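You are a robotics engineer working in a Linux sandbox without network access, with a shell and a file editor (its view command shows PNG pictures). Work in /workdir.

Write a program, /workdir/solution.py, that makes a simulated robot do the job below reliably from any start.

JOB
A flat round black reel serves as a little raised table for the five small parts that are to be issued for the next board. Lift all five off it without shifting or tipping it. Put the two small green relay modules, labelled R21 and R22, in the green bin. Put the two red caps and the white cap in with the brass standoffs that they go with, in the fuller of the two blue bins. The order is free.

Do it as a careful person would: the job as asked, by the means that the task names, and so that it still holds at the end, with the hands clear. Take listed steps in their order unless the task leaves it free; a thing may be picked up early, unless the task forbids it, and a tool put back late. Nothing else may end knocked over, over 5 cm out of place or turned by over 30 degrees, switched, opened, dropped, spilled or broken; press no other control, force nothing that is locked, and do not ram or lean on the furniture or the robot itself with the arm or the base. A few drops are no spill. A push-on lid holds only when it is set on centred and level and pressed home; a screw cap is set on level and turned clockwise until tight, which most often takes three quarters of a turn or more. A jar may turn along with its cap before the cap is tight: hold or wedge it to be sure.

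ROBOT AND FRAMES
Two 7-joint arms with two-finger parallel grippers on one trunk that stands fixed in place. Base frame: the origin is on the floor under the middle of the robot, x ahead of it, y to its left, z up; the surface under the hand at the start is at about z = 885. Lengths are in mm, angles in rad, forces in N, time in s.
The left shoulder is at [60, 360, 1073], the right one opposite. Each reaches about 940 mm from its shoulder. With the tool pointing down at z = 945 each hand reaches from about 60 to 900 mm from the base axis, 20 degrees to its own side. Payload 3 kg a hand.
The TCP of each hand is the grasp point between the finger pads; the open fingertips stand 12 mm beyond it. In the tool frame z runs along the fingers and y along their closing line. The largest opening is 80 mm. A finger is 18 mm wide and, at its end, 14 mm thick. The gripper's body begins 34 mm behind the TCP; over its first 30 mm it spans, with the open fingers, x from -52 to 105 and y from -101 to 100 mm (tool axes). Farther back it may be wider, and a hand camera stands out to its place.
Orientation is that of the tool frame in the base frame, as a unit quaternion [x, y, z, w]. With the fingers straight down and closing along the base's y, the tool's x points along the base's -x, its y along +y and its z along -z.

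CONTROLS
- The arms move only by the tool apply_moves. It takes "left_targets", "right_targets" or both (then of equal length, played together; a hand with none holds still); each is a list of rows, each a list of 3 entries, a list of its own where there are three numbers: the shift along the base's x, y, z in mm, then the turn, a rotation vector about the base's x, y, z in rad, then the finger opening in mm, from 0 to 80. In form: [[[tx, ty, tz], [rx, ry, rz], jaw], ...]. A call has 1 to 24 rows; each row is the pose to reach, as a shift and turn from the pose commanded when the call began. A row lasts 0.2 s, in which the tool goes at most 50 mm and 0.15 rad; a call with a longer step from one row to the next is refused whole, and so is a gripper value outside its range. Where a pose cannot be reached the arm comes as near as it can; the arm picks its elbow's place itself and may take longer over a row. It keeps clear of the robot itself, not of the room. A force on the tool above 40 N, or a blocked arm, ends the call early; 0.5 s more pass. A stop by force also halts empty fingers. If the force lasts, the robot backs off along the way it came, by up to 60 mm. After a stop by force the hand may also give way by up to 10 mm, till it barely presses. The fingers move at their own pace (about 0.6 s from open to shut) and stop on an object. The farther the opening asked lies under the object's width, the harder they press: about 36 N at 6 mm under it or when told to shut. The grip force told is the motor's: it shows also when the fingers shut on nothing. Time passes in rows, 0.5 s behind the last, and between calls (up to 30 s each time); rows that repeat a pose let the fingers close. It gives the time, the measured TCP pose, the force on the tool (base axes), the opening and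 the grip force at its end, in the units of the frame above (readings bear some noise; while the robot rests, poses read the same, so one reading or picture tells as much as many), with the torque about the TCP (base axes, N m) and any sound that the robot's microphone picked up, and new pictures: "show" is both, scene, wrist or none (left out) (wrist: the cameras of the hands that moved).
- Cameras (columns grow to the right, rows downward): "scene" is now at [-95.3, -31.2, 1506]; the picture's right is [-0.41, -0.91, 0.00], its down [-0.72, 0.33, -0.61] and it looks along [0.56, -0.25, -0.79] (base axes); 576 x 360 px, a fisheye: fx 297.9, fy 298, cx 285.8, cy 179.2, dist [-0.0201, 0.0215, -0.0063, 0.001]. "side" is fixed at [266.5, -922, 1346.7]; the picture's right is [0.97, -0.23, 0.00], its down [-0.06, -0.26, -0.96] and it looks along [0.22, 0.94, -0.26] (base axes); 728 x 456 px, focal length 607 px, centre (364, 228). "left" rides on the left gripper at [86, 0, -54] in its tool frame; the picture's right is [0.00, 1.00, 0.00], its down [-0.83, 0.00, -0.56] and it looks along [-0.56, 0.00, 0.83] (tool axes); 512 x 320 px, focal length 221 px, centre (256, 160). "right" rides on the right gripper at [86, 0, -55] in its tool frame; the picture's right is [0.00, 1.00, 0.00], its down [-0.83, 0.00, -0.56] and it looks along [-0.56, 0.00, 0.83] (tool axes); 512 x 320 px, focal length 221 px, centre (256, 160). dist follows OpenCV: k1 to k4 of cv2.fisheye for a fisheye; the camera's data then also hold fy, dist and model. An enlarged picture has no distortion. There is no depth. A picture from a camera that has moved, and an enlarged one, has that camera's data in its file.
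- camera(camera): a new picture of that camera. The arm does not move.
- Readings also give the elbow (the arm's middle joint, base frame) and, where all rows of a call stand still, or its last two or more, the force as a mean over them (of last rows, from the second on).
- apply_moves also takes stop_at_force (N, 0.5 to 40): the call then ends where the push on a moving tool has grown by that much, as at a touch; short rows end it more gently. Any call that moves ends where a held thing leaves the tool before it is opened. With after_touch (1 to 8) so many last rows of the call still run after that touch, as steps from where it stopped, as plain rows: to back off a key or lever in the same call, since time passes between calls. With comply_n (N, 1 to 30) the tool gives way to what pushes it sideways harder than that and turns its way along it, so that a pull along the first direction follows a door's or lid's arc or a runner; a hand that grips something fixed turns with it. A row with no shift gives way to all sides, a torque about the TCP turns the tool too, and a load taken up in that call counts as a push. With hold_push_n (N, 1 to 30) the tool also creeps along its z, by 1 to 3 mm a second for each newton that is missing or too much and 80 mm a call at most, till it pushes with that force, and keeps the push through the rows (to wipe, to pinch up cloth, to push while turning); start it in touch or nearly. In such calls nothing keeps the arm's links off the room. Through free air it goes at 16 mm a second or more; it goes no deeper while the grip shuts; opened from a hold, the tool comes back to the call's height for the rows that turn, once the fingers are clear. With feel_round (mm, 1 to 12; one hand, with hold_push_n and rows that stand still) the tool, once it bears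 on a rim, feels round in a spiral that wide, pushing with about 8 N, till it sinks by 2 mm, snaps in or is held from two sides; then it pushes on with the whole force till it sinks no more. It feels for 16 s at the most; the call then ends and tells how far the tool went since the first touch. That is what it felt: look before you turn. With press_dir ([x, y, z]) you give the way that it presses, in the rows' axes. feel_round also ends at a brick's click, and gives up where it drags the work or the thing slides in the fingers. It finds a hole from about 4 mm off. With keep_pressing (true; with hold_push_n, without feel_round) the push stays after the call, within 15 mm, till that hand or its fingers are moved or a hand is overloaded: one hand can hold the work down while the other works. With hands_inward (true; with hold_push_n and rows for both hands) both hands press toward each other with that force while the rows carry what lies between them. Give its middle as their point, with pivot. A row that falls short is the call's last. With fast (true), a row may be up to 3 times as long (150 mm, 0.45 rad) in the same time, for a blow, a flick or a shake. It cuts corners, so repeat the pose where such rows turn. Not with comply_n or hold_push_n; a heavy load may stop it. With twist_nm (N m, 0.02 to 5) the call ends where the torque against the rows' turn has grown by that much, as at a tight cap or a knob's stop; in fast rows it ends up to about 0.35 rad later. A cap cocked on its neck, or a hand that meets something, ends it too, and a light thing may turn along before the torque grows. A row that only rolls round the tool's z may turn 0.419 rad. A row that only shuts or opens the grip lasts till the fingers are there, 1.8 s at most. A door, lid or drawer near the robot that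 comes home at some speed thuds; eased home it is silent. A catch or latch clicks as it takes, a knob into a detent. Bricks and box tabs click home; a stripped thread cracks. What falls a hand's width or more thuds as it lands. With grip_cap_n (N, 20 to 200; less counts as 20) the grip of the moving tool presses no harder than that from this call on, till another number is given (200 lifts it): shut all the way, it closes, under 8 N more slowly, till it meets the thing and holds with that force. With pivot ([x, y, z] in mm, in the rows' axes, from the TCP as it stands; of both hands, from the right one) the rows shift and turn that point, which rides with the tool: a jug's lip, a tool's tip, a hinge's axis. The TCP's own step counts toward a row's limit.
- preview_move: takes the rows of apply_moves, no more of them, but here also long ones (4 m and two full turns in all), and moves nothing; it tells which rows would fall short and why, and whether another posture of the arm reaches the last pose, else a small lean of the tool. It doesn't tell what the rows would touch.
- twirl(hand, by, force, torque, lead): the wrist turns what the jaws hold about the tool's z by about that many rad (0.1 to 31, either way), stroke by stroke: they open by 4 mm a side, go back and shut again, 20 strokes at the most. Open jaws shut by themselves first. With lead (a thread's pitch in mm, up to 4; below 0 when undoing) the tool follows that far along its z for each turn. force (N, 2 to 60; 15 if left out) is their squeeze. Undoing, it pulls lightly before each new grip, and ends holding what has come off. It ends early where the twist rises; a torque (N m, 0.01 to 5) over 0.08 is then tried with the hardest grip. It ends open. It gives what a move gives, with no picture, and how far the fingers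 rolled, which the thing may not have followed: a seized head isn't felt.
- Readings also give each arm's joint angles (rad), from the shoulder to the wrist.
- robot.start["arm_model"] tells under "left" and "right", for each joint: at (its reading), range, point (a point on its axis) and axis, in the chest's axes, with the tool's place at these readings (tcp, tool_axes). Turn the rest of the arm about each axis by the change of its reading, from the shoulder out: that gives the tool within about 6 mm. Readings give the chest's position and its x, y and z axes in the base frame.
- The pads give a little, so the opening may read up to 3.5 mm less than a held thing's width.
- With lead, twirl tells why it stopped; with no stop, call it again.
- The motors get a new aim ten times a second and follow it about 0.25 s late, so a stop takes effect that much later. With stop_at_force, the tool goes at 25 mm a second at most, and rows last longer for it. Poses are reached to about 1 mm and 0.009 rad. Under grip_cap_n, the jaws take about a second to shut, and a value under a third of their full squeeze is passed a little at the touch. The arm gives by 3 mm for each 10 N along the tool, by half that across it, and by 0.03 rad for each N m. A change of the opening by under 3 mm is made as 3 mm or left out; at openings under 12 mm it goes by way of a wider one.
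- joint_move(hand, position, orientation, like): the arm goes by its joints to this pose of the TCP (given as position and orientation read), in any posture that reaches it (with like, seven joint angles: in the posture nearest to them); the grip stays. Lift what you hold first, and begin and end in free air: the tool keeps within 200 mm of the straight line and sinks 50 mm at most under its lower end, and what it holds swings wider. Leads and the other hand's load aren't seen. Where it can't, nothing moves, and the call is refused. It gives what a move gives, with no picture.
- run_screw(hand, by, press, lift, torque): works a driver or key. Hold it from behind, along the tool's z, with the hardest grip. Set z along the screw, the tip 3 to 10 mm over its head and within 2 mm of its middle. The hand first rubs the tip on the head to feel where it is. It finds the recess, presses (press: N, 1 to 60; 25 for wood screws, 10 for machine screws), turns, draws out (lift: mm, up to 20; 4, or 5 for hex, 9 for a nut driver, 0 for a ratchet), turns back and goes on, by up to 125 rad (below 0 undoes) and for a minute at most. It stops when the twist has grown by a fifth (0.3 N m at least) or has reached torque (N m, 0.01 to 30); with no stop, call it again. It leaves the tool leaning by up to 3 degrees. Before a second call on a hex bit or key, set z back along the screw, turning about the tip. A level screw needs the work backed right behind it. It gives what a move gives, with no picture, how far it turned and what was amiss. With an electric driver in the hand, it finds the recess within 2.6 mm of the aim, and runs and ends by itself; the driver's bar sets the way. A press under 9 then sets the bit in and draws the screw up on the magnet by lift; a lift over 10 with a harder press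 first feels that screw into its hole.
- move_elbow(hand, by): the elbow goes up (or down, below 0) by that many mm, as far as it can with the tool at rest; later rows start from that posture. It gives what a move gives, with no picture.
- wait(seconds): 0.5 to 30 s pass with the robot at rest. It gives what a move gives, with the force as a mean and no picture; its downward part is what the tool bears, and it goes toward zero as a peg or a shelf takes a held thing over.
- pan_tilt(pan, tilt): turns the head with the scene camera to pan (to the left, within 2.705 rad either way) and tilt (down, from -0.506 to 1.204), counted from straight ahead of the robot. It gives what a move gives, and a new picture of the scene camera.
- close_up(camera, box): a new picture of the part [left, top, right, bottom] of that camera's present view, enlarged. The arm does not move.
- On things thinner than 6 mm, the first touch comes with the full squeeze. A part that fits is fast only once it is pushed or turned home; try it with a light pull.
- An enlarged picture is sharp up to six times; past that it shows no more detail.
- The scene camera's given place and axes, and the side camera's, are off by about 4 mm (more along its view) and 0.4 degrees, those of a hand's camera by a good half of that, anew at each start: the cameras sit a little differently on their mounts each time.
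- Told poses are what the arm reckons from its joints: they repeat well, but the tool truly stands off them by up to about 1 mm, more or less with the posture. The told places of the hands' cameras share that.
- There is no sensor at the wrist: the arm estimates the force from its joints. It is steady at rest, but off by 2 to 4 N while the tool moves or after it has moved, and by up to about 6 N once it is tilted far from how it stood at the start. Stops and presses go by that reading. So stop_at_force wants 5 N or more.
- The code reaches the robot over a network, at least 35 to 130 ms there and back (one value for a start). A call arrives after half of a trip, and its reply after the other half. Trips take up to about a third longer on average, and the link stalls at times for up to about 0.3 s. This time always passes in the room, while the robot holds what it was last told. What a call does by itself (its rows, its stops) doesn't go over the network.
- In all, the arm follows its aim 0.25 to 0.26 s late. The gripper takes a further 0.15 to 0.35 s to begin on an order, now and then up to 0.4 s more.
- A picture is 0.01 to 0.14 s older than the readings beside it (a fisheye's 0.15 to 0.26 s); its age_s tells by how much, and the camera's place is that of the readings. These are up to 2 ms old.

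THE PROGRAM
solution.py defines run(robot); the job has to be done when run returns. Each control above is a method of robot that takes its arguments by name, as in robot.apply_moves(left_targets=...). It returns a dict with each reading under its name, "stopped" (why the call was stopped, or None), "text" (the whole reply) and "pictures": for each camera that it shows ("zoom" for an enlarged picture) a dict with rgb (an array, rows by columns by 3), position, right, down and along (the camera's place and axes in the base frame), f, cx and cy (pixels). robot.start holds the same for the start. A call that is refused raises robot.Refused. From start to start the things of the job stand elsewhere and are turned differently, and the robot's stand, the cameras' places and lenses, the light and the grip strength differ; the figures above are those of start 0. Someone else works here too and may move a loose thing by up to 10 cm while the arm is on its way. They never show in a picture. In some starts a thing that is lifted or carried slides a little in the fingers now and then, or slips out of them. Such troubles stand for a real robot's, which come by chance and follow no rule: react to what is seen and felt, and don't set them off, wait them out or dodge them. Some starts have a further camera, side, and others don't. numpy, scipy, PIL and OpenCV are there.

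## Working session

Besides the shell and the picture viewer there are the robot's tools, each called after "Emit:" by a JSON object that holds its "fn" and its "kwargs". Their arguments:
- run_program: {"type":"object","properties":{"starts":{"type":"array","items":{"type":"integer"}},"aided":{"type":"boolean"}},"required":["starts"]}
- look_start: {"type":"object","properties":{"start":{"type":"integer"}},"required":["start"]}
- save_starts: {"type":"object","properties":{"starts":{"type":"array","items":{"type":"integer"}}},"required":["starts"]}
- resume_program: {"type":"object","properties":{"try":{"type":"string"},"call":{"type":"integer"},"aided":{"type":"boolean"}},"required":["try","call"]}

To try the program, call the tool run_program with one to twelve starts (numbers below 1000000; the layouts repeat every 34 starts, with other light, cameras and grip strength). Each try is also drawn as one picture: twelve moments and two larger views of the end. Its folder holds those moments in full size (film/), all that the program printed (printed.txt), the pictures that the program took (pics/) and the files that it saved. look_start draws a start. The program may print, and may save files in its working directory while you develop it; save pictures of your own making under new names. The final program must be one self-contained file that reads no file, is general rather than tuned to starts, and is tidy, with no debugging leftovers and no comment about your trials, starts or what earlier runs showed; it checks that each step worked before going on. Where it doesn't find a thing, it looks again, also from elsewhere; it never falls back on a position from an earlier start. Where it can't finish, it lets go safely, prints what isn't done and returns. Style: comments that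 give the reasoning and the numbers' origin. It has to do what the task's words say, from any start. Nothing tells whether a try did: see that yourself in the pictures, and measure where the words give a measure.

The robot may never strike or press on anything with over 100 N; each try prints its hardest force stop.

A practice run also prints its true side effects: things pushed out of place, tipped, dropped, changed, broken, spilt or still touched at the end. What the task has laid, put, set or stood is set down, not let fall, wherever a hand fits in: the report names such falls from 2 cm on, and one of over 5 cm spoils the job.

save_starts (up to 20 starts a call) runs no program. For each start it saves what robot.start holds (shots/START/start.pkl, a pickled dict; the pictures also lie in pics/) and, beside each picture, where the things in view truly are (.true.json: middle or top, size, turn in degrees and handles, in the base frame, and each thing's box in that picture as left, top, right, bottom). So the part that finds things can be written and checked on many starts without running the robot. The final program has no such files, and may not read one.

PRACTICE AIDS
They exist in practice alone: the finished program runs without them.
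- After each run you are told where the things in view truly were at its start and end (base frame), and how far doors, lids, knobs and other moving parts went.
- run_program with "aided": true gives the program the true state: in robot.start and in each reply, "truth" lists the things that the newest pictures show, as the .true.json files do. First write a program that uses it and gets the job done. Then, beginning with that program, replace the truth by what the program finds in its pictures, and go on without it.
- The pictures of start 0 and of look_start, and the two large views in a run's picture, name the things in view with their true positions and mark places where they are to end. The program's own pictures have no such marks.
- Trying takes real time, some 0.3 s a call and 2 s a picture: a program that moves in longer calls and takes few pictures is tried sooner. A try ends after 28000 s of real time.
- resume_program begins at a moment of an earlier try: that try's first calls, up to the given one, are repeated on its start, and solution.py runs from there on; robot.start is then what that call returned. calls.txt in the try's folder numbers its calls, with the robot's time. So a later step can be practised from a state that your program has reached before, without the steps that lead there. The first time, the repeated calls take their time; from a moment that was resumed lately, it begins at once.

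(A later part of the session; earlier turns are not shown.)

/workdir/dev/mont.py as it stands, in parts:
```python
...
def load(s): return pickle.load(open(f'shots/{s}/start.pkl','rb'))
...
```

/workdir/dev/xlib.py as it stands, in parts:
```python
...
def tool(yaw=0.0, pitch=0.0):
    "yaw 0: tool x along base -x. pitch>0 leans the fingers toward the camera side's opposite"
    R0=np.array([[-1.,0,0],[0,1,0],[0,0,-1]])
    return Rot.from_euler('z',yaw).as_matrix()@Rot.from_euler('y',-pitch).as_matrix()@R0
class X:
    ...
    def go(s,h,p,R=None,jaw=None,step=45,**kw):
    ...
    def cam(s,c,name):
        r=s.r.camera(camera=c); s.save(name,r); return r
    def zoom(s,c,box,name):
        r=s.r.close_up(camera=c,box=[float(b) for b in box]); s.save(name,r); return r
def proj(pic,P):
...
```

Emit:
{"fn": "run_program", "kwargs": {"starts": [0], "aided": true}}

```text
start 0: the program ran to its end; ended at 17 s after 19 calls; force stops 0; side effects: none; picture: runs/003_start0/film.png
truly, at the start (base frame, mm): relay module middle [405.0, -53.0, 977.0], turned -90.0 degrees; green pass bin top [326.0, 60.0, 888.0], turned -95.0 degrees; relay module middle [405.0, -147.0, 977.0], turned -90.0 degrees; red dust cap middle [325.0, -40.0, 974.0], turned -90.0 degrees; white dust cap middle [300.0, -100.0, 974.0], turned -90.0 degrees; red dust cap middle [325.0, -160.0, 974.0], turned -90.0 degrees; component reel middle [370.0, -100.0, 958.0], turned -90.0 degrees; freshly soldered board middle [590.0, 200.0, 890.0], turned -90.0 degrees; amber standoff driver middle [573.0, -270.0, 913.0], turned -180.0 degrees; steel screw middle [589.0, -9.0, 891.0], turned -53.0 degrees; driver spindle middle [555.0, -155.0, 916.0], slid to -0.0 (shut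 0.0, open 8.0); steel screw middle [610.0, -9.0, 891.0], turned -29.0 degrees; green pass bin middle [326.0, 59.0, 907.0], turned -95.0 degrees; hexagon socket middle [555.0, -131.0, 916.0], turned to 0.0 degrees (shut 0.0, open 360.0); grey screw dish middle [612.0, -30.0, 892.0], turned -90.0 degrees; steel screw middle [588.0, -45.0, 891.0], turned -41.0 degrees
truly, at the end (base frame, mm): relay module middle [405.0, -53.0, 977.0], turned -90.0 degrees; green pass bin top [326.0, 60.0, 888.0], turned -95.0 degrees; relay module middle [405.0, -147.0, 977.0], turned -90.0 degrees; red dust cap middle [325.0, -40.0, 974.0], turned -90.0 degrees; white dust cap middle [300.0, -100.0, 974.0], turned -90.0 degrees; red dust cap middle [325.0, -160.0, 974.0], turned -90.0 degrees; component reel middle [370.0, -100.0, 958.0], turned -90.0 degrees; amber standoff driver middle [573.0, -270.0, 913.0], turned -180.0 degrees; driver spindle middle [555.0, -155.0, 916.0], slid to -0.0 (shut 0.0, open 8.0); antistatic brush middle [540.0, 430.0, 902.0], turned -80.0 degrees; hexagon socket middle [555.0, -131.0, 916.0], turned to 0.0 degrees (shut 0.0, open 360.0); flux cleaner pot middle [370.0, -100.0, 918.0], turned -90.0 degrees; front left spare board standoff middle [634.0, -503.0, 917.0], turned to 0.0 degrees (shut 0.0, open 1440.0); left edge near spare board standoff middle [726.0, -442.0, 914.0], turned to 1440.0 degrees (shut 0.0, open 1440.0); route card middle [520.0, 650.0, 886.0], turned -90.0 degrees; second row left spare board standoff middle [684.0, -498.0, 914.0], turned to 1440.0 degrees (shut 0.0, open 1440.0)
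truly, parts that move: driver spindle slides from 0 (shut) to 8 (open) mm: -0 at the start, -0 to -0 on the way, -0 at the end; hexagon socket turns from 0 (shut) to 360 (open) degrees: 0 at the start, 0 to 0 on the way, 0 at the end; front left spare board standoff turns from 0 (shut) to 1440 (open) degrees: 0 at the start, 0 to 0 on the way, 0 at the end; second row left spare board standoff turns from 0 (shut) to 1440 (open) degrees: 1440 at the start, 1440 to 1440 on the way, 1440 at the end; left edge near spare board standoff turns from 0 (shut) to 1440 (open) degrees: 1440 at the start, 1440 to 1440 on the way, 1440 at the end
l short': 'row 1, 2, 3 (row 1: the arm is stretched; short by 60.0 mm and 0.0 rad; no clear posture reaches the last pose from here)', 'truth': [{'name': 'relay module', 'centre': [405.0, -53.0, 977.0], 'size': [80.0, 52.0, 24.0], 'yaw': -90.0, 'tilt': 0, 'foot_top_z': [965.0, 989.0]}, {'name': 'green pass bin', 'top': [326.0, 60.0, 888.0], 'size': [144.0, 88.0], 'yaw': -95.0}, {'name': 'relay module', 'centre': [405.0, -147.0, 977.0], 'size': [80.0, 52.0, 24.0], 'yaw': -90.0, 'tilt': 0, 'foot_top_z': [965.0, 989.0]}, {'name': 'red dust cap', 'centre': [325.0, -40.0, 974.0], 'size': [18.0, 18.0, 18.0], 'yaw': -90.0, 'tilt': 0, 'foot_top_z': [965.0, 983.0]}, {'name': 'main standoff bin', 'top': [861.0, -114.0, 916.0], 'size': [144.0, 88.0], 'yaw': -90.0}, {'name': 'white dust cap', 'centre': [300.0, -100.0, 974.0], 'size': [18.0, 18.0, 18.0], 'yaw': -90.0, 'tilt': 0, 'foot_top_z': [965.0, 983.0]}, {'name': 'red dust cap', 'centre': [325.0, -160.0, 974.0], 'size': [18.0, 18.0, 18.0], 'yaw': -90.0, 'tilt': 0, 'foot_top_z': [965.0, 983.0]}, {'name': 'component reel', 'centre': [370.0, -100.0, 958.0], 'size': [178.0, 178.0, 13.0], 'yaw': -90.0,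 'tilt': 0, 'foot_top_z': [952.0, 965.0]}, {'name': 'brass standoff', 'centre': [836.0, -97.0, 938.0], 'size': [36.0, 7.0, 6.0], 'yaw': 153.0, 'tilt': 65, 'foot_top_z': [934.0, 943.0]}, {'name': 'brass standoff', 'centre': [837.0, -111.0, 934.0], 'size': [36.0, 7.0, 6.0], 'yaw': -6.0, 'tilt': 61, 'foot_top_z': [927.0, 942.0]}, {'name': 'brass standoff', 'centre': [829.0, -129.0, 934.0], 'size': [36.0, 7.0, 6.0], 'yaw': 88.0, 'tilt': 47, 'foot_top_z': [922.0, 946.0]}, {'name': 'brass standoff', 'centre': [845.0, -126.0, 934.0], 'size': [36.0, 7.0, 6.0], 'yaw': -4.0, 'tilt': 22, 'foot_top_z': [924.0, 944.0]}, {'name': 'brass standoff', 'centre': [844.0, -118.0, 933.0], 'size': [36.0, 7.0, 6.0], 'yaw': -6.0, 'tilt': 124, 'foot_top_z': [921.0, 946.0]}, {'name': 'brass standoff', 'centre': [840.0, -89.0, 931.0], 'size': [36.0, 7.0, 6.0], 'yaw': 53.0, 'tilt': 109, 'foot_top_z': [925.0, 937.0]}, {'name': 'brass standoff', 'centre': [854.0, -112.0, 932.0], 'size': [36.0, 7.0, 6.0], 'yaw': 96.0, 'tilt': 116, 'foot_top_z': [926.0, 937.0]}, {'name': 'brass standoff', 'centre': [878.0, -131.0, 939.0], 'size': [36.0, 7.0, 6.0], 'yaw': -21.0, 'tilt': 28, 'foot_top_z': [928.0, 949.0]}], 'pictures': {}}
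go right [ 500 -300 1200] err [ 0.2 -1.2 -0.2] 0.009 None [-0.209, -0.391, 0.283, 2.131, 0.115, 1.382, 0.03] [0.7, 0.9, -0.4] 79.9 17.4
```

```bash
cd /workdir; ls runs/003_start0 runs/003_start0/*/; cut -c1-900 runs/003_start0/printed.txt | grep -v '^left_\|^right_\|^chest' | tail -32; cat runs/003_start0/calls.txt | cut -c1-150
```

```text
runs/003_start0:
a.pkl
az.pkl
b.pkl
c.pkl
calls.txt
cz.pkl
d.pkl
ds.pkl
e.pkl
film
film.png
pics
printed.txt
scene.pkl
solution.py
sz.pkl
sz2.pkl

runs/003_start0/film/:
00_0s.png
01_0s.png
02_1s.png
03_1s.png
04_1s.png
05_8s.png
06_8s.png
07_13s.png
08_13s.png
09_13s.png
10_17s.png
11_17s.png

runs/003_start0/pics/:
000_left.json
000_left.png
000_right.json
000_right.png
000_scene.json
000_scene.png
000_side.json
000_side.png
001_scene.json
001_scene.png
004_right.json
004_right.png
005_zoom.json
005_zoom.png
006_zoom.json
006_zoom.png
007_zoom.json
007_zoom.png
010_right.json
010_right.png
012_right.json
012_right.png
013_zoom.json
013_zoom.png
016_right.json
016_right.png
017_side.json
017_side.png
019_right.json
019_right.png
[{'name': 'relay module', 'centre': [405.0, -53.0, 977.0], 'size': [80.0, 52.0, 24.0], 'yaw': -90.0, 'tilt': 0, 'foot_top_z': [965.0, 989.0]}, {'name': 'green pass bin', 'top': [326.0, 60.0, 888.0], 'size': [144.0, 88.0], 'yaw': -95.0}, {'name': 'relay module', 'centre': [405.0, -147.0, 977.0], 'size': [80.0, 52.0, 24.0], 'yaw': -90.0, 'tilt': 0, 'foot_top_z': [965.0, 989.0]}, {'name': 'red dust cap', 'centre': [325.0, -40.0, 974.0], 'size': [18.0, 18.0, 18.0], 'yaw': -90.0, 'tilt': 0, 'foot_top_z': [965.0, 983.0]}, {'name': 'white dust cap', 'centre': [300.0, -100.0, 974.0], 'size': [18.0, 18.0, 18.0], 'yaw': -90.0, 'tilt': 0, 'foot_top_z': [965.0, 983.0]}, {'name': 'red dust cap', 'centre': [325.0, -160.0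, 974.0], 'size': [18.0, 18.0, 18.0], 'yaw': -90.0, 'tilt': 0, 'foot_top_z': [965.0, 983.0]}, {'name': 'component reel', 'centre': [370.0, -100.0, 958.0], 'size': [178.0, 178.0, 13.0],
clock: 1.4
head pan, tilt: [-0.002, 0.848]
go left [ 400  450 1200] err [ 0.8 -0.7  0.1] 0.0 None [0.068, -0.679, -0.237, 2.349, -0.15, 1.457, -0.101] [0.3, -3.2, 0.4] 79.9 4.1
go right [ 405 -147 1060] err [-0.5  0.1 -0.1] 0.004 None [0.159, -0.45, 0.374, 2.531, 0.182, 1.044, 0.405] [2.0, 0.7, -0.4] 79.9 5.8
taken
{'position': array([ 319.4, -146.9, 1115.6]), 'right': array([-5.0e-04,  1.0e+00, -3.4e-03]), 'down': array([0.8281, 0.0023, 0.5606]), 'along': array([ 0.5606, -0.0024, -0.8281]), 'f': 221.3, 'cx': 256.0, 'cy': 160.0, 'age_s': 0.041}
2.67 times; it has an f, cx and cy of its own
{'position': array([ 319.5, -146.9, 1115.6]), 'right': array([-9.0e-04,  1.0e+00, -2.9e-03]), 'down': array([0.8281, 0.0024, 0.5606]), 'along': array([ 0.5606, -0.0018, -0.8281]), 'f': 590.0, 'cx': 254.7, 'cy': 188.5, 'age_s': 0.025, 'rgb': (320, 512, 3)}
dict_keys(['stopped', 'text', '2.67 times; it has an f, cx and cy of its own', 'truth', 'pictures'])
go right [ 300 -100 1060] err [ 0.4 -0.2  1. ] 0.009 None [0.251, -0.305, 0.358, 2.384, 0.407, 1.566, 0.459] [1.8, 0.6, 0.1] 79.9 7.6
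go right [ 326   60 1060] err [ 0.2  0.3 -0.5] 0.008 None [0.311, -0.173, 0.67, 2.253, 0.133, 1.03, 0.908] [-0.5, -0.9, 0.8] 79.9 9.2
go right [ 780 -114 1080] err [-0.3  0.6  0.2] 0.007 None [0.113, 0.611, 0.335, 1.25, -0.291, 1.134, 0.468] [0.7, 1.0, -5.0] 79.9 12.8
go right [ 820 -114 1080] err [-12.4   0.3  -1.1] 0.068 None [0.206, 0.942, 0.309, 0.639, -0.276, 1.522, 0.391] [1.8, 1.2, 0.9] 79.9 14.8
{'stopped': None, 'text': 'right hand would fall short: row 1, 2, 3 (row 1: the arm is stretched; short by 60.0 mm and 0.0 rad; no clear posture reaches the last pose from here)', 'right hand would fall short': 'row 1, 2, 3 (row 1: the arm is stretched; short by 60.0 mm and 0.0 rad; no clear posture reaches the last pose from here)', 'truth': [{'name': 'relay module', 'centre': [405.0, -53.0, 977.0], 'size': [80.0, 52.0, 24.0], 'yaw': -90.0, 'tilt': 0, 'foot_top_z': [965.0, 989.0]}, {'name': 'green pass bin', 'top': [326.0, 60.0, 888.0], 'size': [144.0, 88.0], 'yaw': -95.0}, {'name': 'relay module', 'centre': [405.0, -147.0, 977.0], 'size': [80.0, 52.0, 24.0], 'yaw': -90.0, 'tilt': 0, 'foot_top_z': [965.0, 989.0]}, {'name': 'red dust cap', 'centre': [325.0, -40.0, 974.0], 'size': [18.0, 18.0, 18.0], 'yaw': -90.0, 'tilt': 0, 'foot_top_z': [965.0, 983.0]}, {'name': 'main standoff bin', 'to
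go right [ 500 -300 1200] err [ 0.2 -1.2 -0.2] 0.009 None [-0.209, -0.391, 0.283, 2.131, 0.115, 1.382, 0.03] [0.7, 0.9, -0.4] 79.9 17.4
1 1.4 s pan_tilt
2 4.1 s apply_moves
3 5.8 s apply_moves
4 5.8 s camera
5 5.9 s close_up
6 5.9 s close_up
7 6.0 s close_up
8 7.6 s apply_moves
9 7.6 s camera
10 9.2 s apply_moves
11 9.2 s camera
12 9.2 s close_up
13 12.8 s apply_moves
14 12.8 s camera
15 12.8 s camera
16 14.8 s apply_moves
17 14.8 s camera
18 14.8 s preview_move
19 17.4 s apply_moves
```

```bash
cd /workdir; cat > dev/tile.py <<'E'
import sys,cv2,numpy as np
out,cols=sys.argv[1],int(sys.argv[2]); fs=sys.argv[3:]
ims=[cv2.imread(f) for f in fs]
h=max(i.shape[0] for i in ims); w=max(i.shape[1] for i in ims)
pad=[]
for f,i in zip(fs,ims):
    c=np.zeros((h,w,3),np.uint8); c[:i.shape[0],:i.shape[1]]=i; cv2.putText(c,f.split('/')[-1][:-4],(4,14),0,.45,(0,255,255),1); pad.append(c)
while len(pad)%cols: pad.append(np.zeros((h,w,3),np.uint8))
cv2.imwrite(out,np.vstack([np.hstack(pad[i:i+cols]) for i in range(0,len(pad),cols)]))
E
P=runs/003_start0/pics; python3 dev/tile.py dev/t.png 3 $P/004_right.png $P/005_zoom.png $P/010_right.png $P/012_right.png $P/013_zoom.png $P/016_right.png;  python3 dev/tile.py dev/t2.png 2 $P/006_zoom.png $P/007_zoom.png $P/017_side.png $P/019_right.png
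```

```text
(no output)
```

View /workdir/dev/t.png

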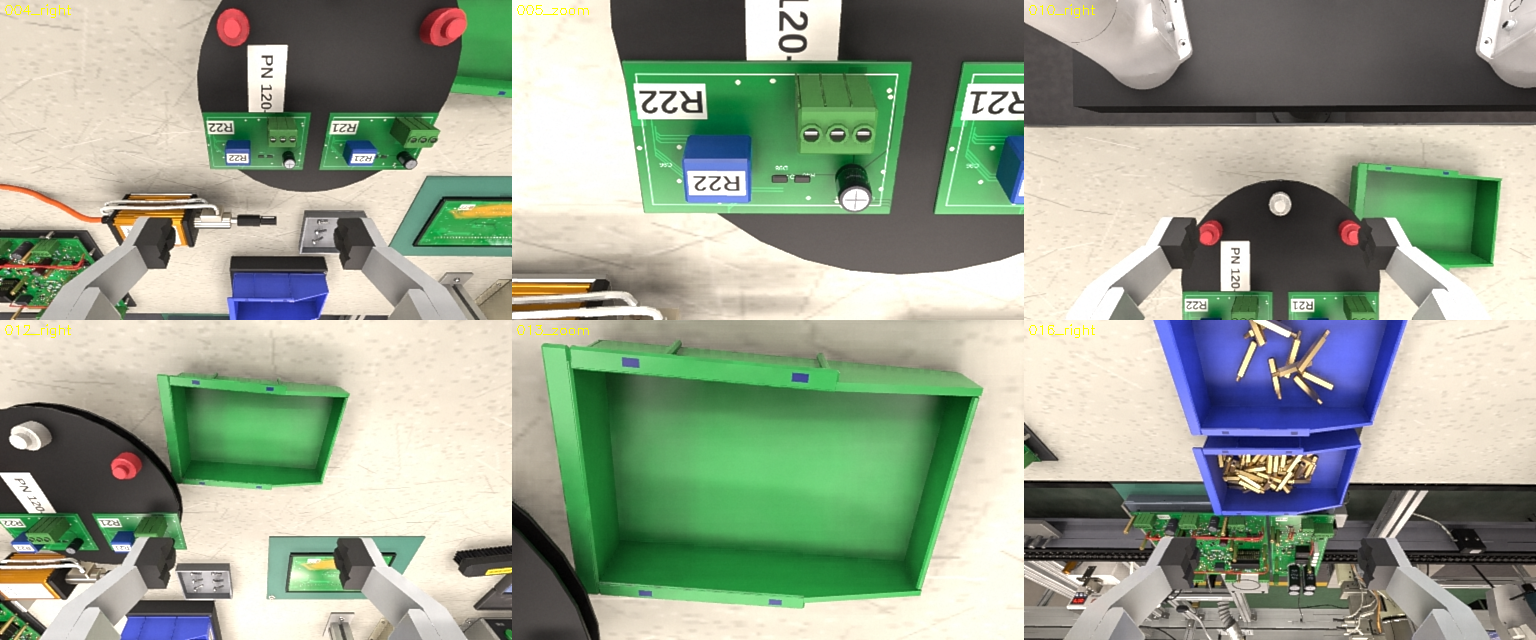

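View /workdir/dev/t2.png

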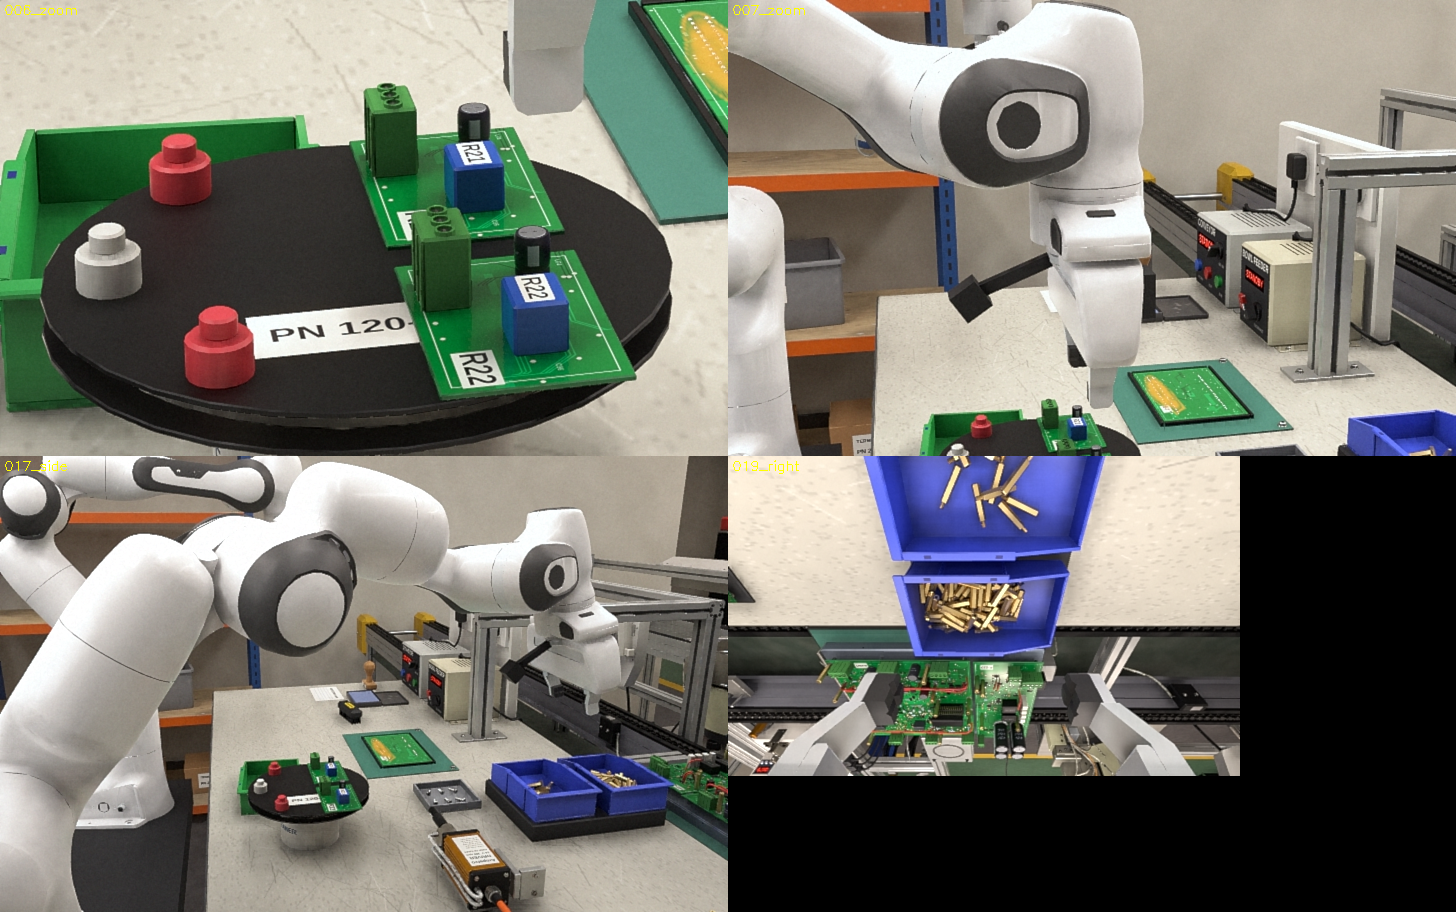

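```bash
cd /workdir; cat dev/xlib.py - > solution.py <<'E'
def look_at(x,h,P,yaw,pitch,dist,name,half):
    R=tool(yaw,pitch); al=R@np.array([-0.56,0,0.83]); al/=np.linalg.norm(al)
    c=np.array(P,float)-al*dist; p=c-R@np.array([86,0,-54.5])
    x.go(h,p,R); x.r.wait(seconds=0.5)
    r=x.cam(h,name); u,v=proj(r['pictures'][h],P); w=half*221/dist
    x.zoom(h,[u-w,v-w/1.6,u+w,v+w/1.6],name+'z')
def run(robot):
    x=X(robot)
    x.go('left',[400,450,1200])
    x.go('right',[400,-147,1120],tool())
    look_at(x,'right',[405,-147,975],0,0.59,190,'m0',52)
    look_at(x,'right',[405,-147,975],0,-0.3,220,'m1',52)
    look_at(x,'right',[405,-147,975],1.57,-0.3,220,'m2',52)
    look_at(x,'right',[325,-160,974],1.57,-0.3,220,'c2',40)
    look_at(x,'right',[326,60,920],0,0.59,260,'b0',100)
    look_at(x,'right',[326,60,920],0,-0.2,300,'b1',100)
    x.zoom('side',[225,285,345,360],'bs')
    x.zoom('side',[470,270,690,408],'blue')
    # hand outline by touch on the bare bench
    x.go('right',[350,-400,1100],tool())
    for pitch in (0,-0.5,-0.8,-1.0,-1.15,0.5,0.7):
        x.go('right',[330,-420,1000],tool(0,pitch),jaw=30)
        x.go('right',[330,-420,960 if pitch>0.4 else 930],tool(0,pitch))
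        r=x.go('right',[330,-420,880],tool(0,pitch),stop_at_force=6,step=3)
        print('TOUCH',pitch,r['right_position'],r['right_orientation'],r['right_force'],r['right_wrist_torque'],r['text'][:200].replace('\n','|'))
        x.cam('side','t%.2f'%pitch)
        x.go('right',[330,-420,1000])
E
```

```text
(no output)
```

Emit:
{"fn": "run_program", "kwargs": {"starts": [0]}}

```text
start 0: the program ran to its end; ended at 112 s after 112 calls; force stops 0; side effects: none; picture: runs/004_start0/film.png
truly, at the start (base frame, mm): relay module middle [405.0, -53.0, 977.0], turned -90.0 degrees; green pass bin top [326.0, 60.0, 888.0], turned -95.0 degrees; relay module middle [405.0, -147.0, 977.0], turned -90.0 degrees; red dust cap middle [325.0, -40.0, 974.0], turned -90.0 degrees; white dust cap middle [300.0, -100.0, 974.0], turned -90.0 degrees; red dust cap middle [325.0, -160.0, 974.0], turned -90.0 degrees; component reel middle [370.0, -100.0, 958.0], turned -90.0 degrees; freshly soldered board middle [590.0, 200.0, 890.0], turned -90.0 degrees; amber standoff driver middle [573.0, -270.0, 913.0], turned -180.0 degrees; steel screw middle [589.0, -9.0, 891.0], turned -53.0 degrees; driver spindle middle [555.0, -155.0, 916.0], slid to -0.0 (shut 0.0, open 8.0); steel screw middle [610.0, -9.0, 891.0], turned -29.0 degrees; green pass bin middle [326.0, 59.0, 907.0], turned -95.0 degrees; hexagon socket middle [555.0, -131.0, 916.0], turned to 0.0 degrees (shut 0.0, open 360.0); grey screw dish middle [612.0, -30.0, 892.0], turned -90.0 degrees; steel screw middle [588.0, -45.0, 891.0], turned -41.0 degrees
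truly, at the end (base frame, mm): relay module middle [405.0, -53.0, 977.0], turned -90.0 degrees; green pass bin top [326.0, 60.0, 888.0], turned -95.0 degrees; relay module middle [405.0, -147.0, 977.0], turned -90.0 degrees; red dust cap middle [325.0, -40.0, 974.0], turned -90.0 degrees; white dust cap middle [300.0, -100.0, 974.0], turned -90.0 degrees; component reel middle [370.0, -100.0, 958.0], turned -90.0 degrees; amber standoff driver middle [573.0, -270.0, 913.0], turned -180.0 degrees; front left spare board standoff middle [634.0, -503.0, 917.0], turned to 0.0 degrees (shut 0.0, open 1440.0); second row left spare board standoff middle [684.0, -498.0, 914.0], turned to 1440.0 degrees (shut 0.0, open 1440.0); antistatic brush middle [540.0, 430.0, 902.0], turned -80.0 degrees; driver spindle middle [555.0, -155.0, 916.0], slid to -0.0 (shut 0.0, open 8.0); front right spare board standoff middle [631.0, -657.0, 917.0], turned to 0.0 degrees (shut 0.0, open 1440.0); left edge near spare board standoff middle [726.0, -442.0, 914.0], turned to 1440.0 degrees (shut 0.0, open 1440.0); hexagon socket middle [555.0, -131.0, 916.0], turned to 0.0 degrees (shut 0.0, open 360.0); orange driver cord middle [557.0, -739.0, 892.0]; second row right spare board standoff middle [684.0, -656.0, 914.0], turned to 1440.0 degrees (shut 0.0, open 1440.0)
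truly, parts that move: driver spindle slides from 0 (shut) to 8 (open) mm: -0 at the start, -0 to -0 on the way, -0 at the end; hexagon socket turns from 0 (shut) to 360 (open) degrees: 0 at the start, 0 to 0 on the way, 0 at the end; front left spare board standoff turns from 0 (shut) to 1440 (open) degrees: 0 at the start, 0 to 0 on the way, 0 at the end; second row left spare board standoff turns from 0 (shut) to 1440 (open) degrees: 1440 at the start, 1440 to 1440 on the way, 1440 at the end; conveyor main switch turns from -45 (shut) to 45 (open) degrees: 45 at the start, 45 to 45 on the way, 45 at the end; feed rate dial turns from -45 (shut) to 45 (open) degrees: -45 at the start, -45 to -45 on the way, -45 at the end; front right spare board standoff turns from 0 (shut) to 1440 (open) degrees: 0 at the start, 0 to 0 on the way, 0 at the end; left edge near spare board standoff turns from 0 (shut) to 1440 (open) degrees: 1440 at the start, 1440 to 1440 on the way, 1440 at the end
, 0.138, 1.744, -0.449] [-0.7, 1.9, -0.2] 30.2 54.9
go right [ 330 -420  880] err [-0.3  0.1 33.7] 0.005 stopped in row 7 (right hand): the force on the tool changed by as much as was asked; the commanded pose now lies on the row's line, as far along as the tool got [-2.103, -0.564, 1.991, 2.353, 0.168, 1.71, -0.464] [-2.7, 1.2, -0.6] 30.2 56.9
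TOUCH -1.15 [329.7, -419.9, 913.7] [0.0, 0.841, 0.0, -0.542] [-2.7, 1.2, -0.6] [-0.1, -0.24, 0.32] clock: 56.9|left_position: [401.2, 448.8, 1200.5]|left_orientation: [0.0, 1.0, 0.0, 0.0]|left_force: [-0.9, -4.1, 1.4]|left_wrist_torque: [0.44, 0.06, 0.18]|left_grip_width: 79.9|left_grasp_force: 0.1
go right [ 330 -420 1000] err [0.6 0.2 0. ] 0.004 None [-1.854, -0.346, 1.703, 2.323, 0.021, 1.89, -0.363] [-2.1, 0.4, -1.3] 30.2 57.9
go right [ 330 -420 1000] err [ 0.7 -0.3  0.4] 0.231 None [-1.232, -1.723, 1.012, 3.035, 1.269, 1.653, -1.108] [1.7, 0.0, -2.0] 30.2 61.1
go right [ 330 -420  960] err [ 1.1 -0.7 39.4] 0.235 None [-1.237, -1.716, 1.018, 3.032, 1.272, 1.651, -1.108] [2.2, 2.2, 0.7] 30.2 61.8
go right [ 330 -420  880] err [ 36.3 -11.7  59.4] 0.177 None [-1.311, -1.712, 1.346, 3.033, 1.676, 1.639, -1.168] [0.9, 0.5, 0.0] 30.2 90.2
TOUCH 0.5 [366.3, -431.7, 939.4] [-0.001, 0.987, 0.014, 0.162] [0.9, 0.5, 0.0] [-0.15, 0.05, 0.09] clock: 90.2|left_position: [401.2, 448.8, 1200.5]|left_orientation: [0.0, 1.0, 0.0, 0.0]|left_force: [-0.6, -2.0, 2.0]|left_wrist_torque: [0.27, 0.18, 0.02]|left_grip_width: 79.9|left_grasp_force: 0.0
go right [ 330 -420 1000] err [ 31.7  -9.8 -49.6] 0.008 None [-1.311, -1.719, 1.288, 3.033, 1.614, 1.656, -1.164] [1.2, 0.5, -2.3] 30.2 91.0
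go right [ 330 -420 1000] err [ 32.4 -10.3 -48.2] 0.376 None [-1.307, -1.721, 1.285, 3.035, 1.616, 1.653, -1.164] [1.5, 0.8, -1.8] 30.2 91.8
go right [ 330 -420  960] err [ 33.4 -10.6  -7.4] 0.376 None [-1.314, -1.719, 1.281, 3.03, 1.614, 1.653, -1.166] [3.1, 0.4, -1.4] 30.2 92.5
go right [ 330 -420  880] err [ 49.1 -15.5  47.6] 0.287 None [-1.091, -0.939, 1.14, 3.03, 1.564, 0.84, -1.286] [1.6, -1.6, -1.2] 30.2 111.5
TOUCH 0.7 [379.1, -435.5, 927.6] [-0.005, 0.978, 0.017, 0.206] [1.6, -1.6, -1.2] [0.16, 0.12, 0.13] clock: 111.5|left_position: [401.1, 448.9, 1200.5]|left_orientation: [0.0, 1.0, 0.0, 0.0]|left_force: [1.2, -0.8, 1.9]|left_wrist_torque: [0.01, 0.22, -0.01]|left_grip_width: 79.9|left_grasp_force: 0.
go right [ 330 -420 1000] err [ 49.  -15.5 -71.2] 0.0 None [-1.094, -0.955, 1.143, 3.03, 1.564, 0.855, -1.283] [1.3, -1.6, -1.8] 30.2 112.3
```

```bash
cd /workdir; cut -c1-250 runs/004_start0/printed.txt | sed 's/the force on the tool changed.*got//; s/clock.*//' | head -32; ls runs/004_start0/pics/*.png | tr '\n' ' '
```

```text
go left [ 400  450 1200] err [ 1.1 -0.6 -0.2] 0.0 None [0.068, -0.677, -0.237, 2.349, -0.15, 1.457, -0.101] [-0.6, -1.3, 1.7] 79.9 2.8
go right [ 400 -147 1120] err [ 0.  -0.3 -0.3] 0.004 None [0.152, -0.518, 0.356, 2.426, 0.182, 1.213, 0.4] [1.3, -0.5, -1.3] 79.9 4.3
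go right [ 330.9 -147.  1049.3] err [ 0.5 -0.1  0.2] 0.006 None [0.293, -0.984, 0.635, 3.026, 0.211, 0.553, 0.644] [3.2, 1.6, -1.8] 79.9 5.9
go right [ 407.4 -147.  1108.1] err [ 0.1 -0.5  0.3] 0.005 None [0.15, -0.3, 0.3, 2.244, 0.211, 1.468, 0.379] [-2.0, 2.8, -1.0] 79.9 8.9
go right [ 405.  -144.6 1108.1] err [-0.2  1.2 -0.1] 0.009 None [0.365, -0.358, 0.272, 2.32, -0.15, 1.347, -0.918] [0.2, -1.5, -0.9] 79.9 13.2
go right [ 325.  -157.6 1107.1] err [ 0.1 -0.5 -0. ] 0.01 None [0.436, -0.606, 0.29, 2.517, -0.073, 1.388, -0.89] [2.5, 0.2, -0.9] 79.9 15.3
go right [ 187.    60.  1020.7] err [ 0.4  0.4 -0.4] 0.005 None [0.152, -0.934, 1.304, 2.583, 0.443, 0.792, 1.068] [2.9, 1.2, -1.4] 79.9 19.8
go right [ 284.4   60.  1126.6] err [-1.  -0.3  0.8] 0.01 None [-0.003, -0.333, 0.911, 2.112, 0.428, 1.391, 0.749] [0.4, 0.5, -1.8] 79.9 22.9
go right [ 350 -400 1100] err [-0.3  0.1 -0.5] 0.003 None [-0.202, -0.866, 0.054, 2.735, 0.045, 1.272, -0.178] [-0.9, 0.3, -1.3] 79.9 27.0
go right [ 330 -420 1000] err [0.7 0.1 0.2] 0.005 None [-0.244, -0.834, 0.03, 2.979, 0.026, 0.993, -0.237] [1.4, 2.1, 0.4] 30.2 28.2
go right [ 330 -420  930] err [-0.2  0.3 -0.5] 0.01 None [-0.822, -0.803, 0.805, 3.032, 0.731, 0.885, -0.71] [-0.9, 0.0, -0.4] 30.2 29.7
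go right [ 330 -420  880] err [ 0.1  0.  17.4] 0.005 stopped in row 13 (right hand):  [-0.977, -0.768, 1.045, 3.03, 0.94
TOUCH 0 [330.1, -420.0, 897.4] [-0.001, 1.0, -0.001, -0.002] [1.6, 0.7, -2.0] [-0.09, -0.07, 0.12] 
go right [ 330 -420 1000] err [-0.8 -0.2  0.1] 0.002 None [-0.937, -1.073, 0.764, 2.932, 0.7, 1.23, -0.785] [0.5, 0.3, -2.4] 30.2 34.0
go right [ 330 -420 1000] err [0.8 0.3 0.3] 0.007 None [-1.192, -0.777, 0.99, 2.644, 0.387, 1.496, -0.642] [0.0, 0.6, 1.1] 30.2 35.4
go right [ 330 -420  930] err [-0.2  0.6 -0.4] 0.006 None [-1.283, -0.644, 1.175, 2.717, 0.438, 1.283, -0.599] [0.5, 0.8, 0.3] 30.2 36.3
go right [ 330 -420  880] err [ 0.  -0.4 20. ] 0.004 stopped in row 12 (right hand):  [-1.353, -0.572, 1.276, 2.74, 0.45
TOUCH -0.5 [330.0, -420.4, 900.0] [-0.001, 0.969, 0.001, -0.249] [-2.9, 1.1, 2.6] [-0.15, -0.53, 0.11] 
go right [ 330 -420 1000] err [ 0.  -0.2  0. ] 0.006 None [-1.183, -0.766, 0.983, 2.646, 0.38, 1.494, -0.639] [0.4, 1.5, 0.2] 30.2 40.5
go right [ 330 -420 1000] err [-0.5  0.   0.5] 0.009 None [-1.391, -0.567, 1.203, 2.485, 0.204, 1.672, -0.522] [-1.3, 2.6, -1.7] 30.2 41.7
go right [ 330 -420  930] err [0.5 0.  0.2] 0.008 None [-1.59, -0.435, 1.464, 2.541, 0.201, 1.47, -0.428] [-1.0, 1.3, 2.1] 30.2 42.6
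go right [ 330 -420  880] err [-0.1 -0.2 19.8] 0.004 stopped in row 12 (right hand):  [-1.74, -0.405, 1.632, 2.559, 0.20
TOUCH -0.8 [329.9, -420.2, 899.8] [0.0, 0.92, -0.001, -0.391] [0.9, 0.4, -0.9] [-0.07, -0.07, 0.21] 
go right [ 330 -420 1000] err [0.9 0.  0.2] 0.009 None [-1.367, -0.546, 1.185, 2.487, 0.188, 1.66, -0.504] [-2.0, 0.9, -1.7] 30.2 46.8
go right [ 330 -420 1000] err [-0.3  0.2 -0.1] 0.006 None [-1.6, -0.394, 1.438, 2.388, 0.073, 1.796, -0.405] [-2.6, 1.3, -3.8] 30.2 47.8
go right [ 330 -420  930] err [-0.5 -0.7 -0.2] 0.006 None [-1.922, -0.421, 1.794, 2.429, 0.133, 1.623, -0.394] [-1.3, 2.4, 0.5] 30.2 48.7
go right [ 330 -420  880] err [ 0.1  0.  24.2] 0.003 stopped in row 11 (right hand):  [-1.998, -0.483, 1.888, 2.436, 0.1
TOUCH -1.0 [330.1, -420.0, 904.2] [0.001, 0.878, -0.001, -0.479] [-3.7, 1.7, 0.5] [0.0, -0.46, 0.23] 
go right [ 330 -420 1000] err [0.2 0.3 0.7] 0.008 None [-1.56, -0.365, 1.4, 2.393, 0.061, 1.785, -0.38] [-1.4, 1.7, -0.6] 30.2 52.7
go right [ 330 -420 1000] err [ 0.2 -0.3 -0.3] 0.006 None [-1.887, -0.347, 1.737, 2.318, 0.017, 1.901, -0.365] [-0.5, 0.7, -1.2] 30.2 53.8
go right [ 330 -420  930] err [-0.3  0.1 -0.6] 0.0 None [-2.073, -0.525, 1.953, 2.349, 0.138, 1.744, -0.449] [-0.7, 1.9, -0.2] 30.2 54.9
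go right [ 330 -420  880] err [-0.3  0.1 33.7] 0.005 stopped in row 7 (right hand):  [-2.103, -0.564, 1.991, 2.353, 0.16
runs/004_start0/pics/000_left.png runs/004_start0/pics/000_right.png runs/004_start0/pics/000_scene.png runs/004_start0/pics/000_side.png runs/004_start0/pics/006_right.png runs/004_start0/pics/007_zoom.png runs/004_start0/pics/010_right.png runs/004_start0/pics/011_zoom.png runs/004_start0/pics/015_right.png runs/004_start0/pics/016_zoom.png runs/004_start0/pics/019_right.png runs/004_start0/pics/020_zoom.png runs/004_start0/pics/024_right.png runs/004_start0/pics/025_zoom.png runs/004_start0/pics/028_right.png runs/004_start0/pics/029_zoom.png runs/004_start0/pics/030_zoom.png runs/004_start0/pics/031_zoom.png runs/004_start0/pics/038_side.png runs/004_start0/pics/044_side.png runs/004_start0/pics/050_side.png runs/004_start0/pics/056_side.png runs/004_start0/pics/062_side.png runs/004_start0/pics/101_side.png runs/004_start0/pics/129_side.png 
```

```bash
cd /workdir; P=runs/004_start0/pics; python3 dev/tile.py dev/t.png 3 $P/007_zoom.png $P/011_zoom.png $P/016_zoom.png $P/020_zoom.png $P/025_zoom.png $P/029_zoom.png;  python3 dev/tile.py dev/t2.png 2 $P/030_zoom.png $P/031_zoom.png $P/056_side.png $P/062_side.png
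```

```text
(no output)
```

View /workdir/dev/t.png

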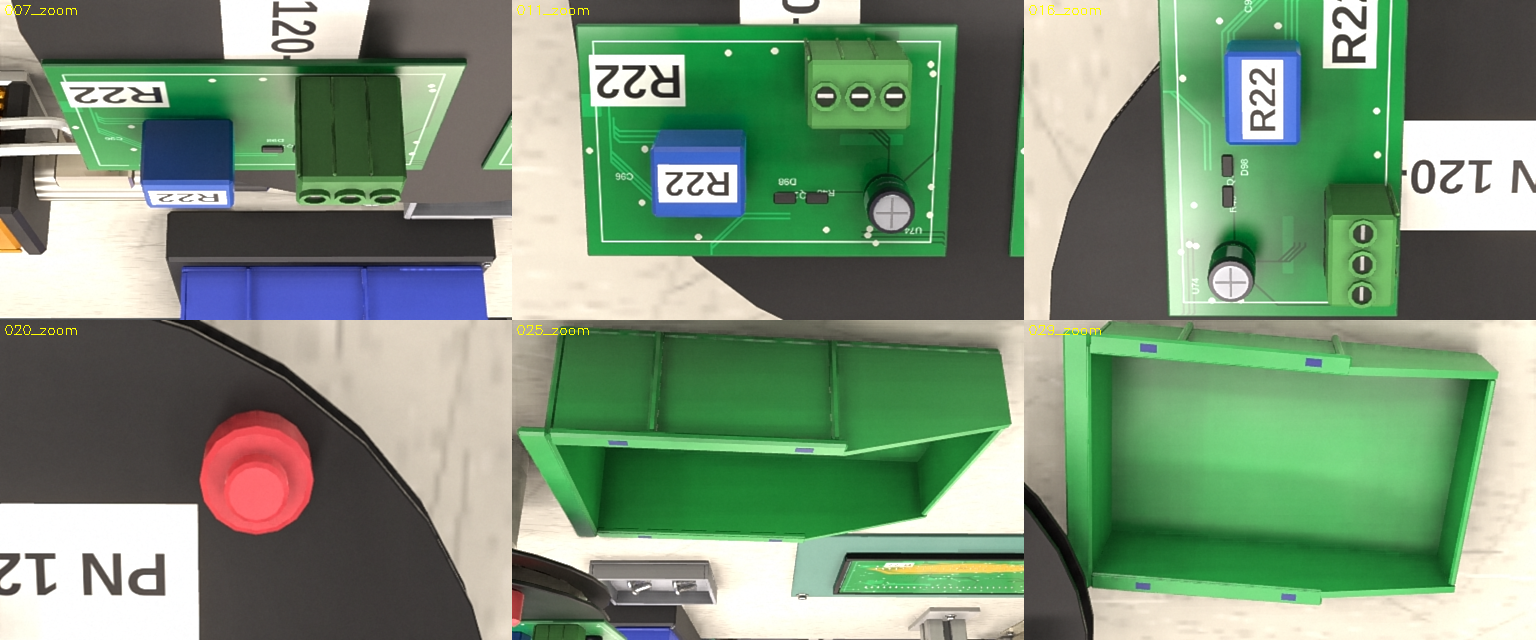

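View /workdir/dev/t2.png

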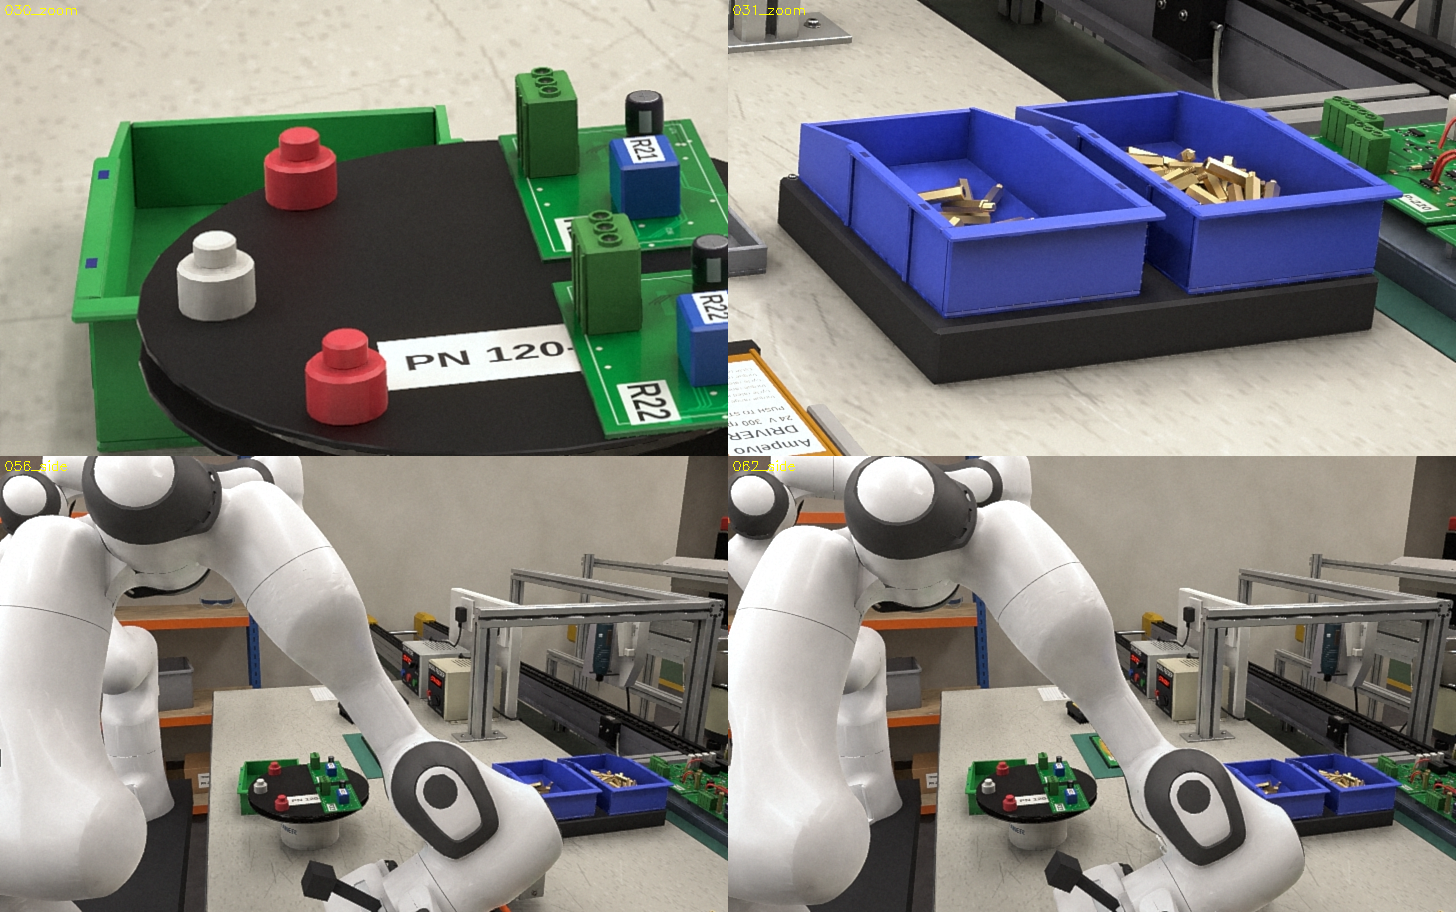

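```bash
cd /workdir; cat > dev/tri.py <<'E'
import sys; sys.path.insert(0,'dev')
from xlib import *
from scipy.optimize import least_squares
D='runs/004_start0/'
def L(n): 
    r=pickle.load(open(D+n+'.pkl','rb')); return list(r['pictures'].values())[0]
pics={n:L(n) for n in ('m0z','m1z','m2z','c2z','b0z','b1z','bs','blue')}
def adj(n,c):
    p=dict(pics[n])
    k=slice(6,12) if n in('bs','blue') else slice(0,6)
    c=c[k]
    A=np.array([p['right'],p['down'],p['along']]).T
    A2=A@Rot.from_rotvec(c[3:]).as_matrix()
    p['position']=p['position']+A@c[:3]; p['right'],p['down'],p['along']=A2.T
    return p
Z=966.6
known={'TL':(379,-187,Z),'TR':(379,-107,Z),'BR':(431,-107,Z),'BL':(431,-187,Z),'capt':(325,-160,983),'capw':(300,-100,983),'capr':(325,-40,983)}
obs=[('m1z','TL',65,26),('m1z','TR',445,26),('m1z','BR',434,255),('m1z','BL',76,255),
('m0z','TL',44,66),('m0z','TR',465,65),('m0z','BR',428,170),('m0z','BL',87,170),
('m2z','TR',373,316),('m2z','BR',146,315),('c2z','capt',255,167),
('bs','capt',345,337),('bs','capw',214,239),('bs','capr',299,134),
('m1z','rel_a',140,146),('m1z','rel_b',233,146),('m1z','rel_c',232,216),('m1z','rel_d',141,216),
('m0z','rel_a',141,188),('m0z','rel_b',234,188),('m0z','rel_c',235,207),('m0z','rel_d',148,207),
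('m2z','rel_a',277,55),('m2z','rel_b',276,143),('m2z','rel_c',203,143),('m2z','rel_d',202,55),
('m1z','ter_a',296,60),('m1z','ter_b',399,60),('m1z','ter_c',396,128),('m1z','ter_d',296,128),
('m0z','ter_a',296,178),('m0z','ter_b',406,178),('m0z','ter_c',397,203),('m0z','ter_d',294,203),
('m2z','ter_a',376,214),('m2z','ter_d',306,214),
('m1z','cap',380,213),('m2z','cap',207,282),
('m1z','lab_a',77,55),('m1z','lab_b',173,55),('m1z','lab_c',173,106),('m1z','lab_d',80,106),
('m0z','lab_a',61,82),('m0z','lab_b',165,82),('m0z','lab_c',170,107),('m0z','lab_d',72,107),
('m1z','rl_a',146,164),('m1z','rl_b',225,164),('m1z','rl_c',225,203),('m1z','rl_d',147,203),
('m2z','rl_a',259,60),('m2z','rl_b',259,138),('m2z','rl_c',219,138),('m2z','rl_d',218,60),
('b1z','fl_a',40,16),('b0z','fl_a',9,112),('b1z','fl_b',36,264),('b0z','fl_b',71,215),
('b1z','fe_a',326,52),('b0z','fe_a',333,134),('b1z','fe_b',297,284),('b0z','fe_b',292,221),
('b1z','fr_a',474,58),('b0z','fr_a',498,106),('b1z','fr_b',429,271),('b0z','fr_b',414,196),
('b1z','dot_a',124,28),('b0z','dot_a',106,122),('b1z','dot_b',289,42),('b0z','dot_b',292,130),
('b1z','dot_c',119,266),('b0z','dot_c',133,216),('b1z','dot_d',264,277),('b0z','dot_d',263,219),
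('b1z','flo_b',90,212),('b0z','flo_b',91,176),('b1z','flo_c',414,235),('b0z','flo_c',388,183)]
free=sorted({o[1] for o in obs}-set(known))
def res(x):
    c=x[:12]; P=dict(known); P.update({n:x[12+3*i:15+3*i] for i,n in enumerate(free)})
    r=[proj(adj(n,c),P[k])-(u,v) for n,k,u,v in obs]
    return np.concatenate(r+[c[:3]/2,c[3:6]/.004,c[6:9]/4,c[9:]/.007])
x0=np.concatenate([np.zeros(12)]+[[326,60,920] if n[:2] in('fl','fe','fr','do') else [405,-147,975] for n in free])
s=least_squares(res,x0,loss='soft_l1'); print(s.x[:12].round(4), np.abs(s.fun).mean())
for i,n in enumerate(free):
    p=s.x[12+3*i:15+3*i]
    if n[:2] in('fl','fe','fr','do'):
        a=np.radians(-95); d=p-[326,60,885]; print(n,np.round([d[0]*np.cos(a)+d[1]*np.sin(a),-d[0]*np.sin(a)+d[1]*np.cos(a),d[2]],1))
    else:
        d=p-[405,-147,965]; print(n,np.round([-d[1],d[0],d[2]],1))
pickle.dump({n:adj(n,s.x[:12]) for n in pics},open('dev/calpics.pkl','wb'))
E
python3 dev/tri.py
```

```text
[ 4.3090e-01 -1.4356e+00 -6.8742e+00 -9.7000e-03 -1.5000e-03  9.0000e-04
 -2.0179e+00 -2.9250e-01  1.1016e+00 -6.0000e-04 -3.6000e-03  9.0000e-04] 0.7695333043826609
cap [-25.8  10.4  16.1]
dot_a [ 52.3 -50.   45. ]
dot_b [ -7.5 -50.2  45.5]
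dot_c [52.1 49.  45.9]
dot_d [-7.6 49.4 45.6]
fe_a [-21.5 -47.6  45.2]
fe_b [-21.5  51.6  45.6]
fl_a [ 82.5 -51.4  43.4]
fl_b [85.3 51.  45.7]
flo_b [67.6 31.8 33.3]
flo_c [-68.9  31.7  32.4]
fr_a [-80.3 -46.7  31.9]
fr_b [-79.7  48.3  32.6]
lab_a [ 37.7 -20.1   2.1]
lab_b [ 17.4 -20.1   2.2]
lab_c [17.5 -9.   2.3]
lab_d [37.6 -9.   2.2]
rel_a [23.3 -4.4 18.2]
rel_b [ 4.6 -4.3 18.1]
rel_c [ 4.8 10.7 17. ]
rel_d [23.5 10.6 17.2]
rl_a [22.2 -0.7 17.5]
rl_b [ 6.2 -0.7 17.4]
rl_c [ 6.3  7.4 18. ]
rl_d [22.3  7.4 18.1]
ter_a [ -7.7 -23.8  23.8]
ter_b [-27.5 -23.5  23.7]
ter_c [-27.5 -10.   23.7]
ter_d [ -7.8 -10.   23.7]
```

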